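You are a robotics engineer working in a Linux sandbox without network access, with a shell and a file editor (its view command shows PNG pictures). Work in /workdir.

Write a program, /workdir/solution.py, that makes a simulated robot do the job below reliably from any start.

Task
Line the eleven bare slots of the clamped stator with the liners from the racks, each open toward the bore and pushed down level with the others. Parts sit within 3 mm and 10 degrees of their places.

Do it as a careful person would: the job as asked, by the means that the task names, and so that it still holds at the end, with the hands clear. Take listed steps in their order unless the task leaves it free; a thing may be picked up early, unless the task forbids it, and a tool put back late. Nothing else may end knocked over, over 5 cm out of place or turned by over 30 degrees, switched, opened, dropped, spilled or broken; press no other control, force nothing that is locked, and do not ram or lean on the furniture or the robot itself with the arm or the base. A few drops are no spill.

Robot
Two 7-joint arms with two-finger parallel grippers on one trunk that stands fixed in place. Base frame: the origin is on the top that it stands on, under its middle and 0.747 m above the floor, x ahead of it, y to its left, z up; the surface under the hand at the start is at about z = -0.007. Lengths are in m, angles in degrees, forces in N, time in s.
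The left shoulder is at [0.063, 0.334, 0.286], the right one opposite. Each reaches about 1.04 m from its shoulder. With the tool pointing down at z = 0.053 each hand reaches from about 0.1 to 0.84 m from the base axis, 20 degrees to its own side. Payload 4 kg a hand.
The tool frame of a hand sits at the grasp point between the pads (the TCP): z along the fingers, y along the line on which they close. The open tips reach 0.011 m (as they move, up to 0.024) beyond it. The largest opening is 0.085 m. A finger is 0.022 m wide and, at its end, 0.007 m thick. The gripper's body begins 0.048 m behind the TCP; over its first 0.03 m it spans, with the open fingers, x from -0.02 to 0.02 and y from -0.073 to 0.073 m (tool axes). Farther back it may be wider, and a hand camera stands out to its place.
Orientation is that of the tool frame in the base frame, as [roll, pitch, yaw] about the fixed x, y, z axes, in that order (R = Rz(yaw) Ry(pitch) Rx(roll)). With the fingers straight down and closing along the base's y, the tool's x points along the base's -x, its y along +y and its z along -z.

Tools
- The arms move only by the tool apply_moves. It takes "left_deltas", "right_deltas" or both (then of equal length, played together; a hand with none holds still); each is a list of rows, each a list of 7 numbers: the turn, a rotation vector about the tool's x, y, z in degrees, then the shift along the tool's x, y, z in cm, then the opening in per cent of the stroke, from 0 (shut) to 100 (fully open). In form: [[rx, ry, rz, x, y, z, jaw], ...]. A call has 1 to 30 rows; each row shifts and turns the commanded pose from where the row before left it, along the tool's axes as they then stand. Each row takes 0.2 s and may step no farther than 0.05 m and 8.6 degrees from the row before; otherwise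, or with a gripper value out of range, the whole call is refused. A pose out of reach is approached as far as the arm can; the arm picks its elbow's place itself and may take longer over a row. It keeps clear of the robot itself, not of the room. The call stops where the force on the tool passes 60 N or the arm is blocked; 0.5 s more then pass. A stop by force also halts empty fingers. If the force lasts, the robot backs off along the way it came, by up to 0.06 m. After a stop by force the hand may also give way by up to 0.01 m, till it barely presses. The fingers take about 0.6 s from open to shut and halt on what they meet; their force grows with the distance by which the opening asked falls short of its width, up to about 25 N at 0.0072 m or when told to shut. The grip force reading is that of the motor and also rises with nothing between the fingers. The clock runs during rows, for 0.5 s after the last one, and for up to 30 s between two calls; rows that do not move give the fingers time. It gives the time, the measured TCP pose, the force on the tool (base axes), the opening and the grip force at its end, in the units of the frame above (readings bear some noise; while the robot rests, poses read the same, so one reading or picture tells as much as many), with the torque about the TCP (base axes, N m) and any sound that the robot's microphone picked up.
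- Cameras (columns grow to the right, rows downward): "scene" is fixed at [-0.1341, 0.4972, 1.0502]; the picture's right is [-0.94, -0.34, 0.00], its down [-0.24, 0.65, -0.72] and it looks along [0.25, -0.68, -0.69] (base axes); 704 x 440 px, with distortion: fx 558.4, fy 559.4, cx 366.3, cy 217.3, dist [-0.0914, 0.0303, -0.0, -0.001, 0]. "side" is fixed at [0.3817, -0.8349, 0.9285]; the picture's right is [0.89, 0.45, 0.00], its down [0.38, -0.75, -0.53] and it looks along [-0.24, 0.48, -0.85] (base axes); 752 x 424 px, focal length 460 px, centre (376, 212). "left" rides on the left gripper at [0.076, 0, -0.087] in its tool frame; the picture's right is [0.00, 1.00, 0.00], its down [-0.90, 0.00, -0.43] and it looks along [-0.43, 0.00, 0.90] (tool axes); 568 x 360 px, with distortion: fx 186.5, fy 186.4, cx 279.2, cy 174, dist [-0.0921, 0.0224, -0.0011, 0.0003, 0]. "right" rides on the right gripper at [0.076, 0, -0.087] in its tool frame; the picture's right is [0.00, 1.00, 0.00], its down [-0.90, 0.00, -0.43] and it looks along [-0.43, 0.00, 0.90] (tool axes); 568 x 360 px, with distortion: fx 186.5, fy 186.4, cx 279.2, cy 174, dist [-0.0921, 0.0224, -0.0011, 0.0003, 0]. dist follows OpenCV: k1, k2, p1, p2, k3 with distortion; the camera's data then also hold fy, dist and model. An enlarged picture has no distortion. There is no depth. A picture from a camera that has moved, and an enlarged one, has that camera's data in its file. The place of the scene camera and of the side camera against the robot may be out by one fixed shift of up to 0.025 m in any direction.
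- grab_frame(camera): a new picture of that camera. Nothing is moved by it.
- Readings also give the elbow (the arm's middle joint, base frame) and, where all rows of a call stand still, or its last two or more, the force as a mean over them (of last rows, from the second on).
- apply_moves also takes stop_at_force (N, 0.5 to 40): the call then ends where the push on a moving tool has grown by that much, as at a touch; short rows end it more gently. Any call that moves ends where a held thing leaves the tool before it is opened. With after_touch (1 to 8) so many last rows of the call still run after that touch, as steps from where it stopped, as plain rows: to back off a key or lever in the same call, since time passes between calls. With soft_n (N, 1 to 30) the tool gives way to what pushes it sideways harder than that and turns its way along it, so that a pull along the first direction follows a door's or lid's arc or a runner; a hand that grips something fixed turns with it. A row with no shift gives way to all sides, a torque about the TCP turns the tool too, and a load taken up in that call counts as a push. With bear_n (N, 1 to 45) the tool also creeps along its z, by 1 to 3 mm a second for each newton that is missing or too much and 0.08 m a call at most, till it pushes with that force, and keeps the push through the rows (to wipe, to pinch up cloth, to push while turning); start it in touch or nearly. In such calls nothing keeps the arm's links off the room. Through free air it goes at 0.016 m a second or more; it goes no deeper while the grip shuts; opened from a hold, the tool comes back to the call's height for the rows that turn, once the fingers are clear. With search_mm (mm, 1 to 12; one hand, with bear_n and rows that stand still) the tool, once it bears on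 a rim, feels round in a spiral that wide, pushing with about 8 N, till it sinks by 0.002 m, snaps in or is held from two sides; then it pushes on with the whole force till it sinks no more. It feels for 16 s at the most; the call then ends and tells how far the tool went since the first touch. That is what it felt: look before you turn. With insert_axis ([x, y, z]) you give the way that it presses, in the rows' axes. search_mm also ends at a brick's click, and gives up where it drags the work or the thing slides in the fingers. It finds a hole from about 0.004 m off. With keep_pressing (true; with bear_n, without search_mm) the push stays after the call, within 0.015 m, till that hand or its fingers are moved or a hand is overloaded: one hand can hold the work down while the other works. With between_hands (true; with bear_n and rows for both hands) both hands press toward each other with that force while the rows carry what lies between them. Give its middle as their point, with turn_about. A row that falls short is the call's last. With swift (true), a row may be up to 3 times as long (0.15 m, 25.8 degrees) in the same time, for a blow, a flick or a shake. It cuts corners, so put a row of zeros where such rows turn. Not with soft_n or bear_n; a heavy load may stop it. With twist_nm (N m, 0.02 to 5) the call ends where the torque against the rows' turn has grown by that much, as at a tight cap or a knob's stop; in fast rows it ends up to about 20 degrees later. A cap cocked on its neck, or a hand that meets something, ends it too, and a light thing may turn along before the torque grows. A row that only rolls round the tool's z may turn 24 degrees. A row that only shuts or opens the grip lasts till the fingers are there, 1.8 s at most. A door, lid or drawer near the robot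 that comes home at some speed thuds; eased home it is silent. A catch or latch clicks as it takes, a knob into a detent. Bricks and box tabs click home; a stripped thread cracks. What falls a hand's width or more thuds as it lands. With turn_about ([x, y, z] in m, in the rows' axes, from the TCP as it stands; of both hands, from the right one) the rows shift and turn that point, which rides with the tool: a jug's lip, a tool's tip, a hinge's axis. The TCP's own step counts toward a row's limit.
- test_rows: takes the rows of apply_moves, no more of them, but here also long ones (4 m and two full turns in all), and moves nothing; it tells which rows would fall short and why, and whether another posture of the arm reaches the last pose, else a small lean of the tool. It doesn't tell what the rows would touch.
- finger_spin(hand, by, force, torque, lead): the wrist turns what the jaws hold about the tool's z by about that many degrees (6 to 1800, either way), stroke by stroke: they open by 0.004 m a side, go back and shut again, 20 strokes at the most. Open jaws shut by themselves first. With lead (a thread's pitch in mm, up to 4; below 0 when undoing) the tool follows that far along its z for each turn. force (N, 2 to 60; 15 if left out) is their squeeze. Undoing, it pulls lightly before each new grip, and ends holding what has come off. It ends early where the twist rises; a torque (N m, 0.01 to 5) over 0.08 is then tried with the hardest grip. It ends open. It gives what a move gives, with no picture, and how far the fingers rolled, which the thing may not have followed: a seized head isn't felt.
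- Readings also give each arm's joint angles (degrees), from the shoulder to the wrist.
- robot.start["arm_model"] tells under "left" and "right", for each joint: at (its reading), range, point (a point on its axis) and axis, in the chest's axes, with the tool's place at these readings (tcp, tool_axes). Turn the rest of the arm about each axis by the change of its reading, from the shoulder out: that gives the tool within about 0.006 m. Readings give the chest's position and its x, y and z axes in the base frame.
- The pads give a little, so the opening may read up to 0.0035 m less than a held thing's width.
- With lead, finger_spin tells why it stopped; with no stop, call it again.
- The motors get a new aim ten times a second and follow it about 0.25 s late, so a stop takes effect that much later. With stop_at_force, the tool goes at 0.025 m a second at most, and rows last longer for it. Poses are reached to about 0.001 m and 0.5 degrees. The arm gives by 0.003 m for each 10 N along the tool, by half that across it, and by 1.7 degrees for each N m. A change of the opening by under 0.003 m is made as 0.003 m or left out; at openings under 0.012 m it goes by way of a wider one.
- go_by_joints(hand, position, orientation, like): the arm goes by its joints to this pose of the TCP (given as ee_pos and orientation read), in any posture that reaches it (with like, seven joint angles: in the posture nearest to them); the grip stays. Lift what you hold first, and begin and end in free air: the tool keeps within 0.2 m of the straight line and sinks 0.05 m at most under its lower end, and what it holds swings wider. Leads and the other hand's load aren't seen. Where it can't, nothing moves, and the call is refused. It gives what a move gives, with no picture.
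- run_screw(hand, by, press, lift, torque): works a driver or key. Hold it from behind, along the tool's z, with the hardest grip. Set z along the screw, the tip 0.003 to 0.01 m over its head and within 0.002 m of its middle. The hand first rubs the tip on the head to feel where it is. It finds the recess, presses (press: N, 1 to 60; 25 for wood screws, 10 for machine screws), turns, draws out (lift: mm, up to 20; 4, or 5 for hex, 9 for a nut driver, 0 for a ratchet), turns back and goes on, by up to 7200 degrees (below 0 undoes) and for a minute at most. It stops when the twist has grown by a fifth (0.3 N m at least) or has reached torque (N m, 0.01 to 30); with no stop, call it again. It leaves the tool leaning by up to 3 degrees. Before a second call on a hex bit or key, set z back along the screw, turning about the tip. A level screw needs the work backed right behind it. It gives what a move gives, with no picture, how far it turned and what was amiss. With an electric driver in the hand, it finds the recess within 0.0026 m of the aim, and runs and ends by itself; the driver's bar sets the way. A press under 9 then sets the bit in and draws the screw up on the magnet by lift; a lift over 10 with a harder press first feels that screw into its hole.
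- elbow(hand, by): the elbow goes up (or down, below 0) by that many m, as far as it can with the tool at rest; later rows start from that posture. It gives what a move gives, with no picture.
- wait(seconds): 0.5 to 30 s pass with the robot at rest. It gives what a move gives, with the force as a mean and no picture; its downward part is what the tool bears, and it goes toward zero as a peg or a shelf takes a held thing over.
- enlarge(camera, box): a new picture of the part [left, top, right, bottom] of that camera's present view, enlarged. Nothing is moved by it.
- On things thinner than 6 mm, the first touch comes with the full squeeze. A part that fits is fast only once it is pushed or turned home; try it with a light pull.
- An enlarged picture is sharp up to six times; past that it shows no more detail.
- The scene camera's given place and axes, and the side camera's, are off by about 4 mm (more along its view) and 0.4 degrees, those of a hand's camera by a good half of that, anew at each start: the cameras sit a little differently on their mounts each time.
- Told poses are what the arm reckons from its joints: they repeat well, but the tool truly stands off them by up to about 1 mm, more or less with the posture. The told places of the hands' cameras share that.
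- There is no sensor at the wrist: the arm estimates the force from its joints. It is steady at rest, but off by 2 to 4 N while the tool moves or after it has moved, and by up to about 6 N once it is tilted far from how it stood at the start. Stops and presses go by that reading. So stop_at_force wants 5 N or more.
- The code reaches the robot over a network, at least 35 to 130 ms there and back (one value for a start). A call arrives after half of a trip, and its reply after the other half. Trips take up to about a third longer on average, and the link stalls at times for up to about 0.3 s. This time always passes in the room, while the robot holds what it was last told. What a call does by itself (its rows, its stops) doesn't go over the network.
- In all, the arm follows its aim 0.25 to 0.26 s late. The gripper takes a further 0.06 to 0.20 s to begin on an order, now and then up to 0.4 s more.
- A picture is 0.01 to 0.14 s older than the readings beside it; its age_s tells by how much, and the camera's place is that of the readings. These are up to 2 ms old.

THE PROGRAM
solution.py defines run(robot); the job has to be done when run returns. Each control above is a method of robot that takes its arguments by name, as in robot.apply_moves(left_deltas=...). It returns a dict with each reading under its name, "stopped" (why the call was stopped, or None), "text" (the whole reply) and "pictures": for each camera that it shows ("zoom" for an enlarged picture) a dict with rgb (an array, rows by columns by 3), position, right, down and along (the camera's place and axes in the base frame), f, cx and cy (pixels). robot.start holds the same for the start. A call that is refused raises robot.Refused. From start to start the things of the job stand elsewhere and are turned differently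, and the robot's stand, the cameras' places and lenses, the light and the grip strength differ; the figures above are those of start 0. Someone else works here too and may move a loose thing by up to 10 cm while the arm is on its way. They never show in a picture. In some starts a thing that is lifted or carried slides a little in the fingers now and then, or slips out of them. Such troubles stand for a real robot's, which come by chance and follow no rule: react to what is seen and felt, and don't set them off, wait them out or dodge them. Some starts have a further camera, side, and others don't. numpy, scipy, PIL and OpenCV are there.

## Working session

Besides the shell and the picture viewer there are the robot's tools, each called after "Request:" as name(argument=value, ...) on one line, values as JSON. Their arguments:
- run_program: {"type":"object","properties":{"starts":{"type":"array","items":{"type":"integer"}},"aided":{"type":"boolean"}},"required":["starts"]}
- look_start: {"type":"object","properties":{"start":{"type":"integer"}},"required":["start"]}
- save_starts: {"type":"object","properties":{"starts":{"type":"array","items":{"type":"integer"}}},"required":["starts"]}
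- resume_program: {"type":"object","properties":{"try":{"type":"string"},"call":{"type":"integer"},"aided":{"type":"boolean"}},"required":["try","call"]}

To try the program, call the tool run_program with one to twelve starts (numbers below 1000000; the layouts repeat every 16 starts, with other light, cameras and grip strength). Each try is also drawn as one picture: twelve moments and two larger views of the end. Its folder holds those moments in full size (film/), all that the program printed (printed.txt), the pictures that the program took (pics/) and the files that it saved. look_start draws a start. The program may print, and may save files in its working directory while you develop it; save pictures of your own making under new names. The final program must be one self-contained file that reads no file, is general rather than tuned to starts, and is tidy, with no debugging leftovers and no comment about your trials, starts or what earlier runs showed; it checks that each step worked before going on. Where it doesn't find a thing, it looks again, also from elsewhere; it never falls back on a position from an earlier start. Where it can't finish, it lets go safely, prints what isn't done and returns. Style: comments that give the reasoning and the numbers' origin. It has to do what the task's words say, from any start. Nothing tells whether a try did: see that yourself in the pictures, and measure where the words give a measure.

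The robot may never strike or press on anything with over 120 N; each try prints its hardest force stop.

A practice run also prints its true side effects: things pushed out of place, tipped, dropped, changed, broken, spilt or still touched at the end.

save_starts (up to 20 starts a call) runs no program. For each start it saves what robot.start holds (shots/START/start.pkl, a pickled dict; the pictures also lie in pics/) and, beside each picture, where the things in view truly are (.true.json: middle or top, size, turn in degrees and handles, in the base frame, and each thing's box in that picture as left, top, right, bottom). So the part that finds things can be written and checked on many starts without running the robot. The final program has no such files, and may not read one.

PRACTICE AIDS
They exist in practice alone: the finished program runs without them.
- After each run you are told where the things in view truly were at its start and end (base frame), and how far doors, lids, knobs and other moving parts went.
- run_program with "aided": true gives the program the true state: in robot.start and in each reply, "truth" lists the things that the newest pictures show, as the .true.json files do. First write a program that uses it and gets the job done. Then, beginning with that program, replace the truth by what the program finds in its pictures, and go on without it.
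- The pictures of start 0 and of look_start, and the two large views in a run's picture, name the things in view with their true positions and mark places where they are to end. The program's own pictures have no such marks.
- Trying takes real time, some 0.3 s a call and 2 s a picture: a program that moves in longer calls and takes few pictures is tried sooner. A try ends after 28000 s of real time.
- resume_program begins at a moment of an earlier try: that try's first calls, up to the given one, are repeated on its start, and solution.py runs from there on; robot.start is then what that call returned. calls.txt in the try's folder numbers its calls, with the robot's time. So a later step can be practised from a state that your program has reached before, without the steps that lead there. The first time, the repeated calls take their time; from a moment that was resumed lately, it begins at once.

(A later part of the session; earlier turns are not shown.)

View /workdir/pics/all_scene.png

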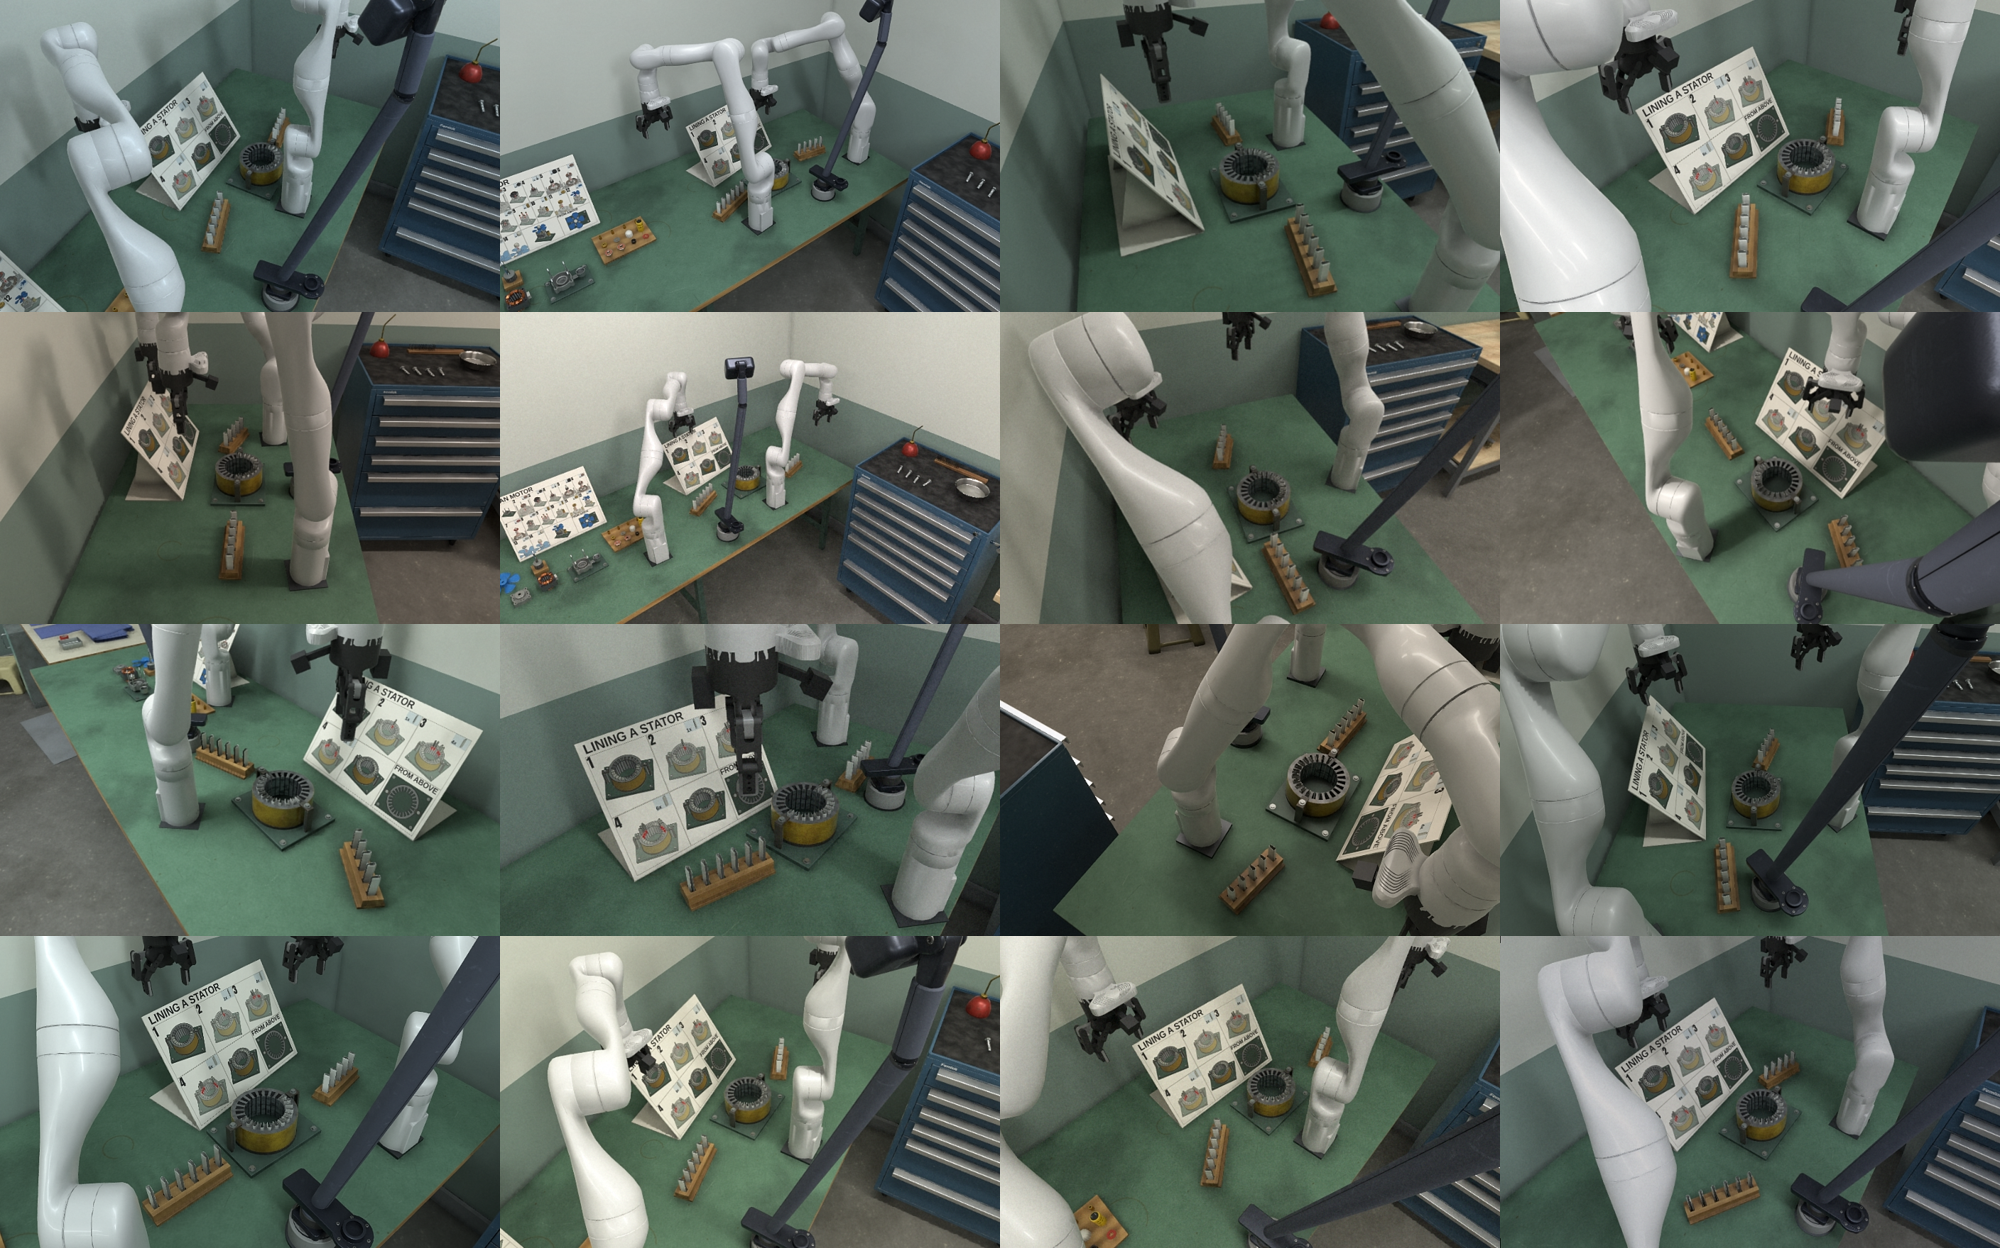

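View /workdir/pics/all_side.png

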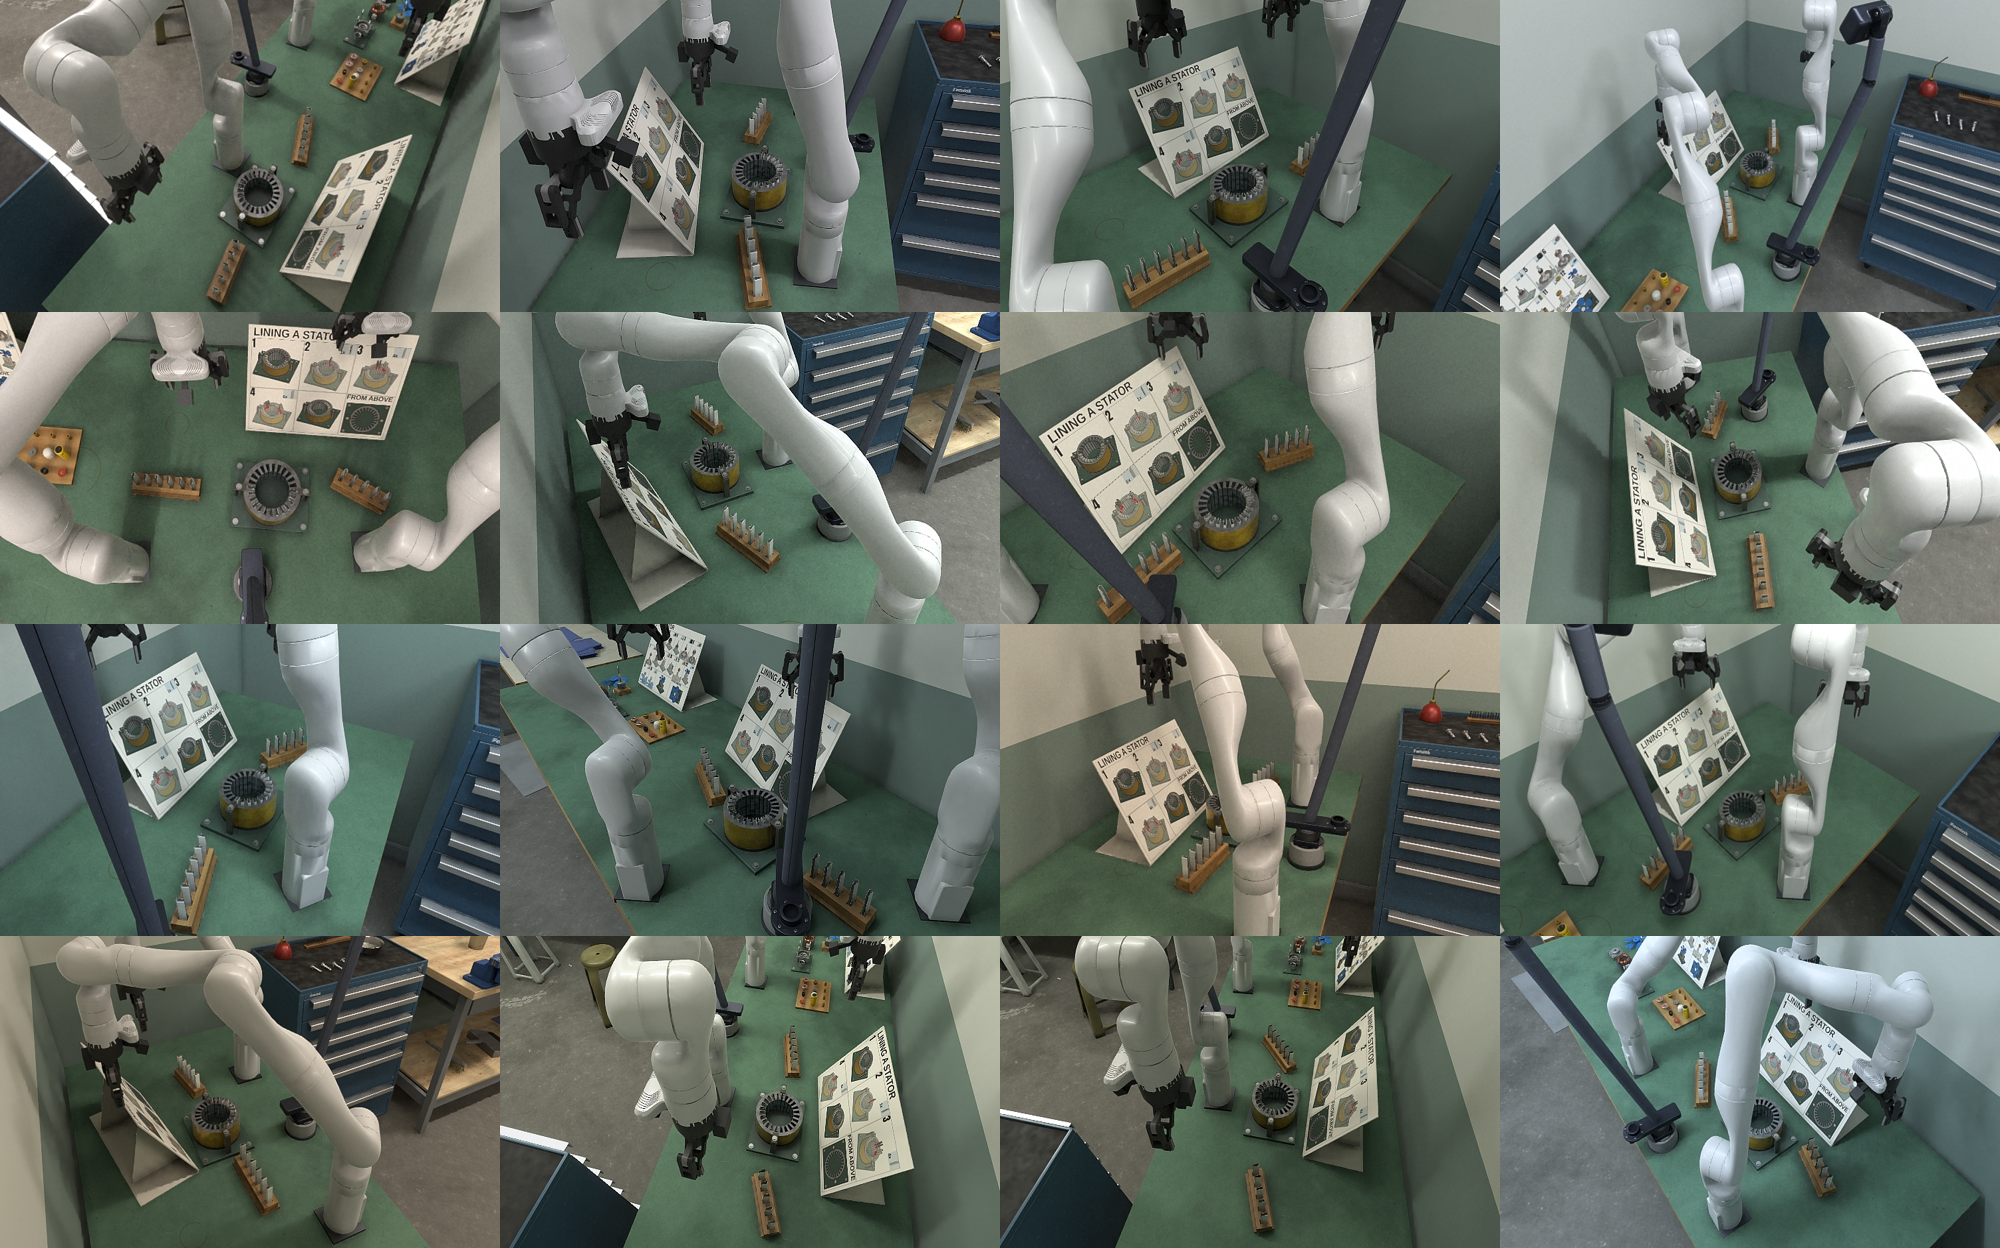

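Request:
look_start(start=9)

```text
time: 0.0
left_ee_pos: [0.3911, 0.3776, 0.3772]
left_orientation: [180.0, 0.1, 180.0]
left_wrist_force: [0.0, 0.0, 0.0]
left_ft_torque: [0.0, 0.0, 0.0]
left_grip_width: 0.0852
left_gripper_force: 0.1
left_joint angles: [105.7, -34.0, 71.5, 92.3, 32.5, 98.3, 147.5]
left_elbow: [0.132, 0.5489, 0.6381]
right_ee_pos: [0.3731, -0.047, 0.3032]
right_orientation: [180.0, 0.0, -180.0]
right_wrist_force: [0.0, 0.0, 0.0]
right_ft_torque: [0.0, 0.0, 0.0]
right_grip_width: 0.0852
right_gripper_force: 0.0
right_joint angles: [36.1, 16.6, -7.9, 87.8, 2.3, 75.8, 135.8]
right_elbow: [0.159, -0.264, 0.6891]
chest position: [0.0, -0.0002, 0.2857]
chest axes: [[1.0, -0.0005, 0.0], [0.0005, 1.0, 0.0], [0.0, 0.0, 1.0]]
pictures: runs/002_start9/pics/000_scene.png, runs/002_start9/pics/000_right.png, runs/002_start9/pics/000_left.png, runs/002_start9/pics/000_side.png
```

```bash
mkdir -p /workdir/dev && cd /workdir && cat > dev/base.py <<'EOF'
import numpy as np, cv2, pickle, json, time
from scipy.spatial.transform import Rotation as Rot
from PIL import Image

def Rdown(yaw):
    # tool pointing down; tool x (camera side) points along base angle yaw
    c,s=np.cos(np.radians(yaw)),np.sin(np.radians(yaw))
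    x=np.array([c,s,0]);z=np.array([0,0,-1.]);return np.stack([x,np.cross(z,x),z],1)

class Arm:
    def __init__(s,robot,name):
        s.r=robot;s.n=name;s.last=robot.start;s.jaw=100*min(1,robot.start[name+'_grip_width']/0.085)
        s.p,s.R=s.meas()
    def meas(s):
        return np.array(s.last[s.n+'_ee_pos']),Rot.from_euler('xyz',s.last[s.n+'_orientation'],degrees=True).as_matrix()
    def rows(s,p,R,jaw=None,step=0.04,turn=8.0,p0=None,R0=None):
        p0=s.p if p0 is None else p0;R0=s.R if R0 is None else R0
        jaw=s.jaw if jaw is None else jaw
        rv=Rot.from_matrix(R0.T@R).as_rotvec()
        n=max(1,int(np.ceil(max(np.linalg.norm(p-p0)/step,np.degrees(np.linalg.norm(rv))/turn))))
        out=[];Rc=R0
        for i in range(n):
            out.append([*np.degrees(rv/n),*(Rc.T@(p-p0)/n*100),jaw]);Rc=Rc@Rot.from_rotvec(rv/n).as_matrix()
        return [[float(v) for v in r] for r in out]
    def go(s,p,R=None,jaw=None,step=0.04,turn=8.0,hold=0,**kw):
        R=s.R if R is None else R;p=np.array(p,float)
        if jaw is not None:s.jaw=jaw
        rows=s.rows(p,R,step=step,turn=turn)+[[0,0,0,0,0,0,s.jaw]]*hold
        for i in range(0,len(rows),30):
            s.last=s.r.apply_moves(**{s.n+'_deltas':rows[i:i+30]},**kw)
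            if s.last['stopped']:break
        s.p,s.R=p,R
        mp,mR=s.meas()
        print(s.n,'t',s.last['time'],'go',np.round(p,4),'err mm',np.round((mp-p)*1000,1),'rot',np.round(Rot.from_matrix(R.T@mR).as_rotvec(degrees=True),2),'F',s.last[s.n+'_wrist_force'],'w',s.last[s.n+'_grip_width'],s.last[s.n+'_gripper_force'],'stop',s.last['stopped'],'q',s.last[s.n+'_joint angles'])
        if s.last['stopped']: s.p,s.R=mp,mR
        return s.last
def proj(c,P):
    d=np.atleast_2d(P)-c['position'];z=d@c['along'];x=d@c['right']/z;y=d@c['down']/z
    if 'dist' in c:
        k1,k2,p1,p2,k3=c['dist'];r2=x*x+y*y;g=1+k1*r2+k2*r2**2+k3*r2**3
        x,y=x*g+2*p1*x*y+p2*(r2+2*x*x),y*g+p1*(r2+2*y*y)+2*p2*x*y
    return np.stack([c['cx']+c['f']*x,c['cy']+c.get('fy',c['f'])*y],1)
def save(name,pic,rep=None):
    Image.fromarray(pic['rgb']).save(name+'.png')
    d=dict(pic)
    if rep is not None: d['rep']={k:v for k,v in rep.items() if k!='pictures'}
    pickle.dump(d,open(name+'.pkl','wb'))
EOF
cat dev/base.py > solution.py; cat >> solution.py <<'EOF'
def run(robot):
    print([m for m in dir(robot) if not m.startswith('_')])
    print(robot.start.get('truth'))
    r=robot.enlarge(camera='side',box=[360,10,630,180]);print(r['text']);print({k:(v if k!='rgb' else v.shape) for k,v in r['pictures']['zoom'].items()});save('leaf',r['pictures']['zoom'])
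    r=robot.enlarge(camera='side',box=[365,30,465,100]);save('leaf1',r['pictures']['zoom'])
    r=robot.enlarge(camera='side',box=[450,35,550,105]);save('leaf2',r['pictures']['zoom'])
    r=robot.enlarge(camera='side',box=[500,105,600,175]);save('leaf6',r['pictures']['zoom'])
    r=robot.enlarge(camera='side',box=[345,190,480,300]);save('stator_side',r['pictures']['zoom']);print({k:(v if k!='rgb' else v.shape) for k,v in r['pictures']['zoom'].items()})
    L=Arm(robot,'left')
    r=L.go([0.33,-0.05,0.25],Rdown(180));print(r['text']);print(r.get('truth'));print(list(r['pictures']))
    r=L.go([0.30,-0.05,0.14],Rdown(180),hold=2);print(r['text'])
    r=robot.grab_frame(camera='left');print(r['text']);save('top',r['pictures']['left'])
    r=robot.enlarge(camera='left',box=[170,10,390,200]);print(r['text']);save('topz',r['pictures']['zoom']);print({k:(v if k!='rgb' else v.shape) for k,v in r['pictures']['zoom'].items()})
    r=L.go([0.30,0.235,0.14],Rdown(180),hold=2);print(r['text'])
    r=robot.grab_frame(camera='left');save('rack',r['pictures']['left'])
    r=robot.enlarge(camera='left',box=[150,60,410,200]);save('rackz',r['pictures']['zoom']);print({k:(v if k!='rgb' else v.shape) for k,v in r['pictures']['zoom'].items()})
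    r=robot.enlarge(camera='left',box=[230,100,330,160]);save('rackzz',r['pictures']['zoom']);print({k:(v if k!='rgb' else v.shape) for k,v in r['pictures']['zoom'].items()})
    r=robot.test_rows(left_deltas=L.rows(np.array([0.1,0.3,0.14]),Rdown(90)));print(r)
    r=robot.test_rows(left_deltas=[[0,0,360,0,0,0,100]]);print(r)
    r=robot.test_rows(left_deltas=[[0,0,10,0,0,0,100]]);print(r)
EOF
```

```text
(no output)
```

Request:
run_program(starts=[4], aided=true)

```text
start 4: the program ran to its end; ended at 9 s after 16 calls; force stops 0; side effects: none; picture: runs/003_start4/film.png
truly, at the start (base frame, m): short slot liner middle [0.265, 0.315, 0.043], turned -97.0 degrees; short slot liner middle [0.261, 0.283, 0.043], turned -97.0 degrees; short slot liner middle [0.257, 0.251, 0.043], turned -97.0 degrees; short slot liner middle [0.253, 0.22, 0.043], turned -97.0 degrees; short slot liner middle [0.249, 0.188, 0.043], turned -97.0 degrees; short slot liner middle [0.244, 0.156, 0.043], turned -97.0 degrees; short slot liner middle [0.251, -0.264, 0.043], turned -120.0 degrees; short slot liner middle [0.235, -0.292, 0.043], turned -120.0 degrees; short slot liner middle [0.219, -0.319, 0.043], turned -120.0 degrees; short slot liner middle [0.203, -0.347, 0.043], turned -120.0 degrees; short slot liner middle [0.187, -0.374, 0.043], turned -120.0 degrees; lining leaflet middle [0.477, -0.215, 0.13], turned -96.0 degrees; short liner rack middle [0.219, -0.319, 0.012], turned -120.0 degrees; long liner rack middle [0.255, 0.235, 0.012], turned -97.0 degrees
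truly, at the end (base frame, m): short slot liner middle [0.265, 0.315, 0.043], turned -97.0 degrees; short slot liner middle [0.261, 0.283, 0.043], turned -97.0 degrees; short slot liner middle [0.257, 0.251, 0.043], turned -97.0 degrees; short slot liner middle [0.253, 0.22, 0.043], turned -97.0 degrees; short slot liner middle [0.249, 0.188, 0.043], turned -97.0 degrees; short slot liner middle [0.244, 0.156, 0.043], turned -97.0 degrees; short slot liner middle [0.251, -0.264, 0.043], turned -120.0 degrees; short slot liner middle [0.235, -0.292, 0.043], turned -120.0 degrees; short slot liner middle [0.219, -0.319, 0.043], turned -120.0 degrees; short slot liner middle [0.203, -0.347, 0.043], turned -120.0 degrees; short slot liner middle [0.187, -0.374, 0.043], turned -120.0 degrees; long liner rack middle [0.255, 0.235, 0.012], turned -97.0 degrees; lining leaflet middle [0.477, -0.215, 0.13], turned -96.0 degrees; yellow capacitor middle [0.351, 0.537, 0.035], turned -97.0 degrees; red fibre washer middle [0.301, 0.543, 0.015], turned -97.0 degrees; long brass nut middle [0.4, 0.531, 0.015], turned -97.0 degrees
es': {}}
{'stopped': None, 'text': 'every row is in reach', 'every row is in reach': '', 'truth': [{'name': 'short slot liner', 'centre': [0.265, 0.315, 0.043], 'size': [0.009, 0.018, 0.076], 'yaw': -97.0, 'tilt': 0, 'foot_top_z': [0.005, 0.081]}, {'name': 'short slot liner', 'centre': [0.261, 0.283, 0.043], 'size': [0.009, 0.018, 0.076], 'yaw': -97.0, 'tilt': 0, 'foot_top_z': [0.005, 0.081]}, {'name': 'short slot liner', 'centre': [0.257, 0.251, 0.043], 'size': [0.009, 0.018, 0.076], 'yaw': -97.0, 'tilt': 0, 'foot_top_z': [0.005, 0.081]}, {'name': 'short slot liner', 'centre': [0.253, 0.22, 0.043], 'size': [0.009, 0.018, 0.076], 'yaw': -97.0, 'tilt': 0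, 'foot_top_z': [0.005, 0.081]}, {'name': 'short slot liner', 'centre': [0.249, 0.188, 0.043], 'size': [0.009, 0.018, 0.076], 'yaw': -97.0, 'tilt': 0, 'foot_top_z': [0.005, 0.081]}, {'name': 'short slot liner', 'centre': [0.244, 0.156, 0.043], 'size': [0.009, 0.018, 0.076], 'yaw': -97.0, 'tilt': 0, 'foot_top_z': [0.005, 0.081]}, {'name': 'short slot liner', 'centre': [0.251, -0.264, 0.043], 'size': [0.009, 0.018, 0.076], 'yaw': -120.0, 'tilt': 0, 'foot_top_z': [0.005, 0.081]}, {'name': 'short slot liner', 'centre': [0.235, -0.292, 0.043], 'size': [0.009, 0.018, 0.076], 'yaw': -120.0, 'tilt': 0, 'foot_top_z': [0.005, 0.081]}, {'name': 'short slot liner', 'centre': [0.219, -0.319, 0.043], 'size': [0.009, 0.018, 0.076], 'yaw': -120.0, 'tilt': 0, 'foot_top_z': [0.005, 0.081]}, {'name': 'short slot liner', 'centre': [0.203, -0.347, 0.043], 'size': [0.009, 0.018, 0.076], 'yaw': -120.0, 'tilt': 0, 'foot_top_z': [0.005, 0.081]}, {'name': 'short slot liner', 'centre': [0.187, -0.374, 0.043], 'size': [0.009, 0.018, 0.076], 'yaw': -120.0, 'tilt': 0, 'foot_top_z': [0.005, 0.081]}, {'name': 'long liner rack', 'centre': [0.255, 0.235, 0.012], 'size': [0.192, 0.06, 0.03], 'yaw': -97.0, 'tilt': 0, 'foot_top_z': [-0.003, 0.027]}, {'name': 'lining leaflet', 'centre': [0.477, -0.215, 0.13], 'size': [0.42, 0.193, 0.265], 'yaw': -96.0, 'tilt': 0, 'foot_top_z': [-0.003, 0.263]}, {'name': 'yellow capacitor', 'centre': [0.351, 0.537, 0.035], 'size': [0.025, 0.025, 0.056], 'yaw': -97.0, 'tilt': 0, 'foot_top_z': [0.007, 0.063]}, {'name': 'red fibre washer', 'centre': [0.301, 0.543, 0.015], 'size': [0.024, 0.024, 0.002], 'yaw': -97.0, 'tilt': 0, 'foot_top_z': [0.014, 0.016]}, {'name': 'long brass nut', 'centre': [0.4, 0.531, 0.015], 'size': [0.01, 0.012, 0.016], 'yaw': -97.0, 'tilt': 0, 'foot_top_z':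 [0.007, 0.023]}], 'pictures': {}}
```

```bash
cd /workdir/runs/003_start4 && ls -R . && cut -c1-600 printed.txt | grep -v '^right_' ; cat calls.txt | cut -c1-200
```

```text
.:
calls.txt
film
film.png
leaf.pkl
leaf.png
leaf1.pkl
leaf1.png
leaf2.pkl
leaf2.png
leaf6.pkl
leaf6.png
pics
printed.txt
rack.pkl
rack.png
rackz.pkl
rackz.png
rackzz.pkl
rackzz.png
solution.py
stator_side.pkl
stator_side.png
top.pkl
top.png
topz.pkl
topz.png

./film:
00_0s.png
01_0s.png
02_0s.png
03_6s.png
04_6s.png
05_6s.png
06_6s.png
07_6s.png
08_6s.png
09_9s.png
10_9s.png
11_9s.png

./pics:
000_left.json
000_left.png
000_right.json
000_right.png
000_scene.json
000_scene.png
000_side.json
000_side.png
001_zoom.json
001_zoom.png
002_zoom.json
002_zoom.png
003_zoom.json
003_zoom.png
004_zoom.json
004_zoom.png
005_zoom.json
005_zoom.png
009_left.json
009_left.png
010_zoom.json
010_zoom.png
012_left.json
012_left.png
013_zoom.json
013_zoom.png
014_zoom.json
014_zoom.png
['Refused', 'start']
[{'name': 'short slot liner', 'centre': [0.265, 0.315, 0.043], 'size': [0.009, 0.018, 0.076], 'yaw': -97.0, 'tilt': 0, 'foot_top_z': [0.005, 0.081]}, {'name': 'short slot liner', 'centre': [0.261, 0.283, 0.043], 'size': [0.009, 0.018, 0.076], 'yaw': -97.0, 'tilt': 0, 'foot_top_z': [0.005, 0.081]}, {'name': 'short slot liner', 'centre': [0.257, 0.251, 0.043], 'size': [0.009, 0.018, 0.076], 'yaw': -97.0, 'tilt': 0, 'foot_top_z': [0.005, 0.081]}, {'name': 'short slot liner', 'centre': [0.253, 0.22, 0.043], 'size': [0.009, 0.018, 0.076], 'yaw': -97.0, 'tilt': 0, 'foot_top_z': [0.005, 0.081]}, {'na
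2.49 times; it has an f, cx and cy of its own
{'position': array([-0.0199,  0.0076,  1.0355]), 'right': array([-0.044, -0.999,  0.   ]), 'down': array([-0.9571,  0.0422, -0.2866]), 'along': array([ 0.2864, -0.0126, -0.958 ]), 'f': 1380.1, 'cx': 79.2, 'cy': 503.8, 'age_s': 0.027, 'rgb': (424, 752, 3)}
{'position': array([-0.0199,  0.0076,  1.0355]), 'right': array([-0.044, -0.999,  0.   ]), 'down': array([-0.9571,  0.0422, -0.2866]), 'along': array([ 0.2864, -0.0126, -0.958 ]), 'f': 2132.8, 'cx': 235.3, 'cy': 84.8, 'age_s': 0.037, 'rgb': (424, 752, 3)}
left t 3.5 go [ 0.33 -0.05  0.25] err mm [0.1 1.2 0.9] rot [-0.  -0.   0.1] F [0.0, -0.5, 0.8] w 0.0852 0.1 stop None q [38.0, 26.2, -24.9, 85.9, 11.4, 70.4, 115.6]
time: 3.5
left_ee_pos: [0.3301, -0.0488, 0.2509]
left_orientation: [180.0, 0.0, 179.9]
left_wrist_force: [0.0, -0.5, 0.8]
left_ft_torque: [0.04, -0.01, 0.11]
left_grip_width: 0.0852
left_gripper_force: 0.1
left_joint angles: [38.0, 26.2, -24.9, 85.9, 11.4, 70.4, 115.6]
left_elbow: [0.2079, 0.2219, 0.6649]
left joints allow a turn about the tool's z of: [100.0, -360.0]
chest position: [0.0001, 0.0001, 0.2859]
chest axes: [[1.0, 0.0, 0.0], [0.0, 1.0, 0.0], [0.0, 0.0, 1.0]]
[{'name': 'short slot liner', 'centre': [0.265, 0.315, 0.043], 'size': [0.009, 0.018, 0.076], 'yaw': -97.0, 'tilt': 0, 'foot_top_z': [0.005, 0.081]}, {'name': 'short slot liner', 'centre': [0.261, 0.283, 0.043], 'size': [0.009, 0.018, 0.076], 'yaw': -97.0, 'tilt': 0, 'foot_top_z': [0.005, 0.081]}, {'name': 'short slot liner', 'centre': [0.257, 0.251, 0.043], 'size': [0.009, 0.018, 0.076], 'yaw': -97.0, 'tilt': 0, 'foot_top_z': [0.005, 0.081]}, {'name': 'short slot liner', 'centre': [0.253, 0.22, 0.043], 'size': [0.009, 0.018, 0.076], 'yaw': -97.0, 'tilt': 0, 'foot_top_z': [0.005, 0.081]}, {'na
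[]
left t 5.8 go [ 0.3  -0.05  0.14] err mm [0.1 0.2 0.1] rot [-0.  -0.   0.1] F [0.1, -0.7, 2.0] w 0.0852 0.1 stop None q [42.5, 31.9, -22.3, 99.6, 14.9, 51.5, 109.0]
time: 5.8
left_ee_pos: [0.3001, -0.0498, 0.1401]
left_orientation: [180.0, 0.0, 179.9]
left_wrist_force: [0.1, -0.7, 2.0]
left_mean force: [0.26, -0.4, 1.57]
left_ft_torque: [0.05, -0.1, 0.1]
left_grip_width: 0.0852
left_gripper_force: 0.1
left_joint angles: [42.5, 31.9, -22.3, 99.6, 14.9, 51.5, 109.0]
left_elbow: [0.2259, 0.186, 0.644]
left joints allow a turn about the tool's z of: [110.0, -350.0]
chest position: [0.0001, 0.0001, 0.2859]
chest axes: [[1.0, 0.0, 0.0], [0.0, 1.0, 0.0], [0.0, 0.0, 1.0]]
taken
1.74 times; it has an f, cx and cy of its own
{'position': array([ 0.2232, -0.0486,  0.2281]), 'right': array([0.002, 1.   , 0.001]), 'down': array([ 0.9029, -0.0022,  0.4299]), 'along': array([ 4.299e-01,  1.000e-04, -9.029e-01]), 'f': 324.8, 'cx': 282.6, 'cy': 310.3, 'age_s': 0.049, 'rgb': (357, 568, 3)}
left t 8.6 go [0.3   0.235 0.14 ] err mm [-0.4  0.3 -0.2] rot [-0.  -0.   0.1] F [-0.1, -0.5, 1.3] w 0.0852 0.1 stop None q [1.8, 10.8, -22.3, 133.0, 6.8, 37.2, 151.0]
time: 8.6
left_ee_pos: [0.2996, 0.2353, 0.1398]
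left_orientation: [180.0, 0.0, 179.9]
left_wrist_force: [-0.1, -0.5, 1.3]
left_mean force: [-0.14, -0.01, 1.38]
left_ft_torque: [-0.11, -0.07, 0.1]
left_grip_width: 0.0852
left_gripper_force: 0.1
left_joint angles: [1.8, 10.8, -22.3, 133.0, 6.8, 37.2, 151.0]
left_elbow: [0.1371, 0.333, 0.6999]
left joints allow a turn about the tool's z of: [120.0, -360.0]
chest position: [0.0001, 0.0001, 0.2859]
chest axes: [[1.0, 0.0, 0.0], [0.0, 1.0, 0.0], [0.0, 0.0, 1.0]]
{'position': array([0.2228, 0.2363, 0.2279]), 'right': array([0.0024, 1.    , 0.001 ]), 'down': array([ 0.9032, -0.0025,  0.4293]), 'along': array([ 0.4293, -0.    , -0.9032]), 'f': 379.9, 'cx': 282.3, 'cy': 275.1, 'age_s': 0.02, 'rgb': (357, 568, 3)}
{'position': array([0.2228, 0.2363, 0.2279]), 'right': array([0.0025, 1.    , 0.0011]), 'down': array([ 0.9032, -0.0027,  0.4292]), 'along': array([ 4.292e-01, -1.000e-04, -9.032e-01]), 'f': 1038.4, 'cx': 279.3, 'cy': 427.7, 'age_s': 0.046, 'rgb': (357, 568, 3)}
{'stopped': None, 'text': 'left hand would fall short: row 6, 7, 8, 9, 10, 11, 12 (row 6: joint 4 at its end (1 is at the shoulder); short by 0.013 m and 5.0 degrees; no clear posture reaches the last pose from here)', 'left hand would fall short': 'row 6, 7, 8, 9, 10, 11, 12 (row 6: joint 4 at its end (1 is at the shoulder); short by 0.013 m and 5.0 degrees; no clear posture reaches the last pose from here)', 'truth': [{'name': 'short slot liner', 'centre': [0.265, 0.315, 0.043], 'size': [0.009, 0.018, 0.076], 'yaw': -97.0, 'tilt': 0, 'foot_top_z': [0.005, 0.081]}, {'name': 'short slot liner'
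{'stopped': None, 'text': 'left hand would fall short: row 1 (row 1: joint 6, 7 at its end (1 is at the shoulder); short by 0.001 m and 239.0 degrees; another posture of the arm reaches the last pose)', 'left hand would fall short': 'row 1 (row 1: joint 6, 7 at its end (1 is at the shoulder); short by 0.001 m and 239.0 degrees; another posture of the arm reaches the last pose)', 'truth': [{'name': 'short slot liner', 'centre': [0.265, 0.315, 0.043], 'size': [0.009, 0.018, 0.076], 'yaw': -97.0, 'tilt': 0, 'foot_top_z': [0.005, 0.081]}, {'name': 'short slot liner', 'centre': [0.261, 0.283, 0.043
{'stopped': None, 'text': 'every row is in reach', 'every row is in reach': '', 'truth': [{'name': 'short slot liner', 'centre': [0.265, 0.315, 0.043], 'size': [0.009, 0.018, 0.076], 'yaw': -97.0, 'tilt': 0, 'foot_top_z': [0.005, 0.081]}, {'name': 'short slot liner', 'centre': [0.261, 0.283, 0.043], 'size': [0.009, 0.018, 0.076], 'yaw': -97.0, 'tilt': 0, 'foot_top_z': [0.005, 0.081]}, {'name': 'short slot liner', 'centre': [0.257, 0.251, 0.043], 'size': [0.009, 0.018, 0.076], 'yaw': -97.0, 'tilt': 0, 'foot_top_z': [0.005, 0.081]}, {'name': 'short slot liner', 'centre': [0.253, 0.22, 0.043], 's
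1 0.1 s enlarge
2 0.3 s enlarge
3 0.5 s enlarge
4 0.7 s enlarge
5 1.0 s enlarge
6 3.5 s apply_moves
7 5.8 s apply_moves
8 5.8 s grab_frame
9 6.0 s enlarge
10 8.6 s apply_moves
11 8.7 s grab_frame
12 8.9 s enlarge
13 9.0 s enlarge
14 9.2 s test_rows
15 9.2 s test_rows
16 9.3 s test_rows
```

View /workdir/runs/003_start4/film.png

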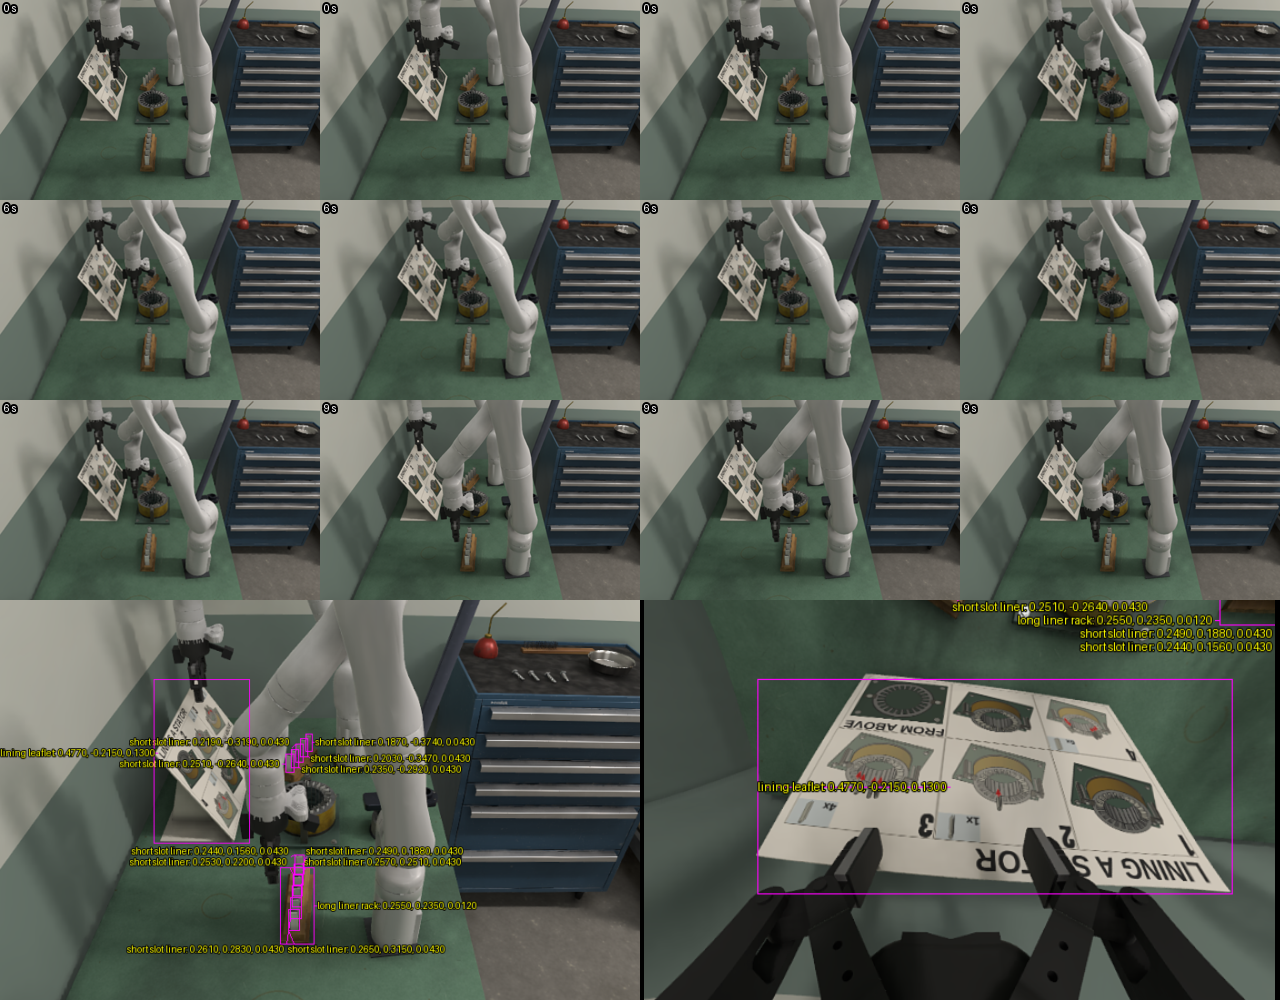

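```bash
cd /workdir && cat > dev/mont.py <<'EOF'
import sys
from PIL import Image
def mont(out,files,cols=2,scale=1.0):
    ims=[Image.open(f).convert('RGB') if isinstance(f,str) else Image.fromarray(f) for f in files]
    ims=[i.resize((int(i.width*scale),int(i.height*scale)),Image.LANCZOS) for i in ims]
    w=max(i.width for i in ims);h=max(i.height for i in ims)
    W=Image.new('RGB',(w*cols,h*((len(ims)+cols-1)//cols)))
    for k,i in enumerate(ims):W.paste(i,(k%cols*w,k//cols*h))
    W.save(out)
if __name__=='__main__':
    mont('/workdir/pics/m.png',sys.argv[3:],int(sys.argv[1]),float(sys.argv[2]))
EOF
cd runs/003_start4; python3 ../../dev/mont.py 2 1 leaf.png leaf1.png leaf2.png leaf6.png; cp /workdir/pics/m.png /workdir/pics/m1.png;  python3 ../../dev/mont.py 2 1.4 top.png topz.png rack.png rackz.png rackzz.png
```

```text
(no output)
```

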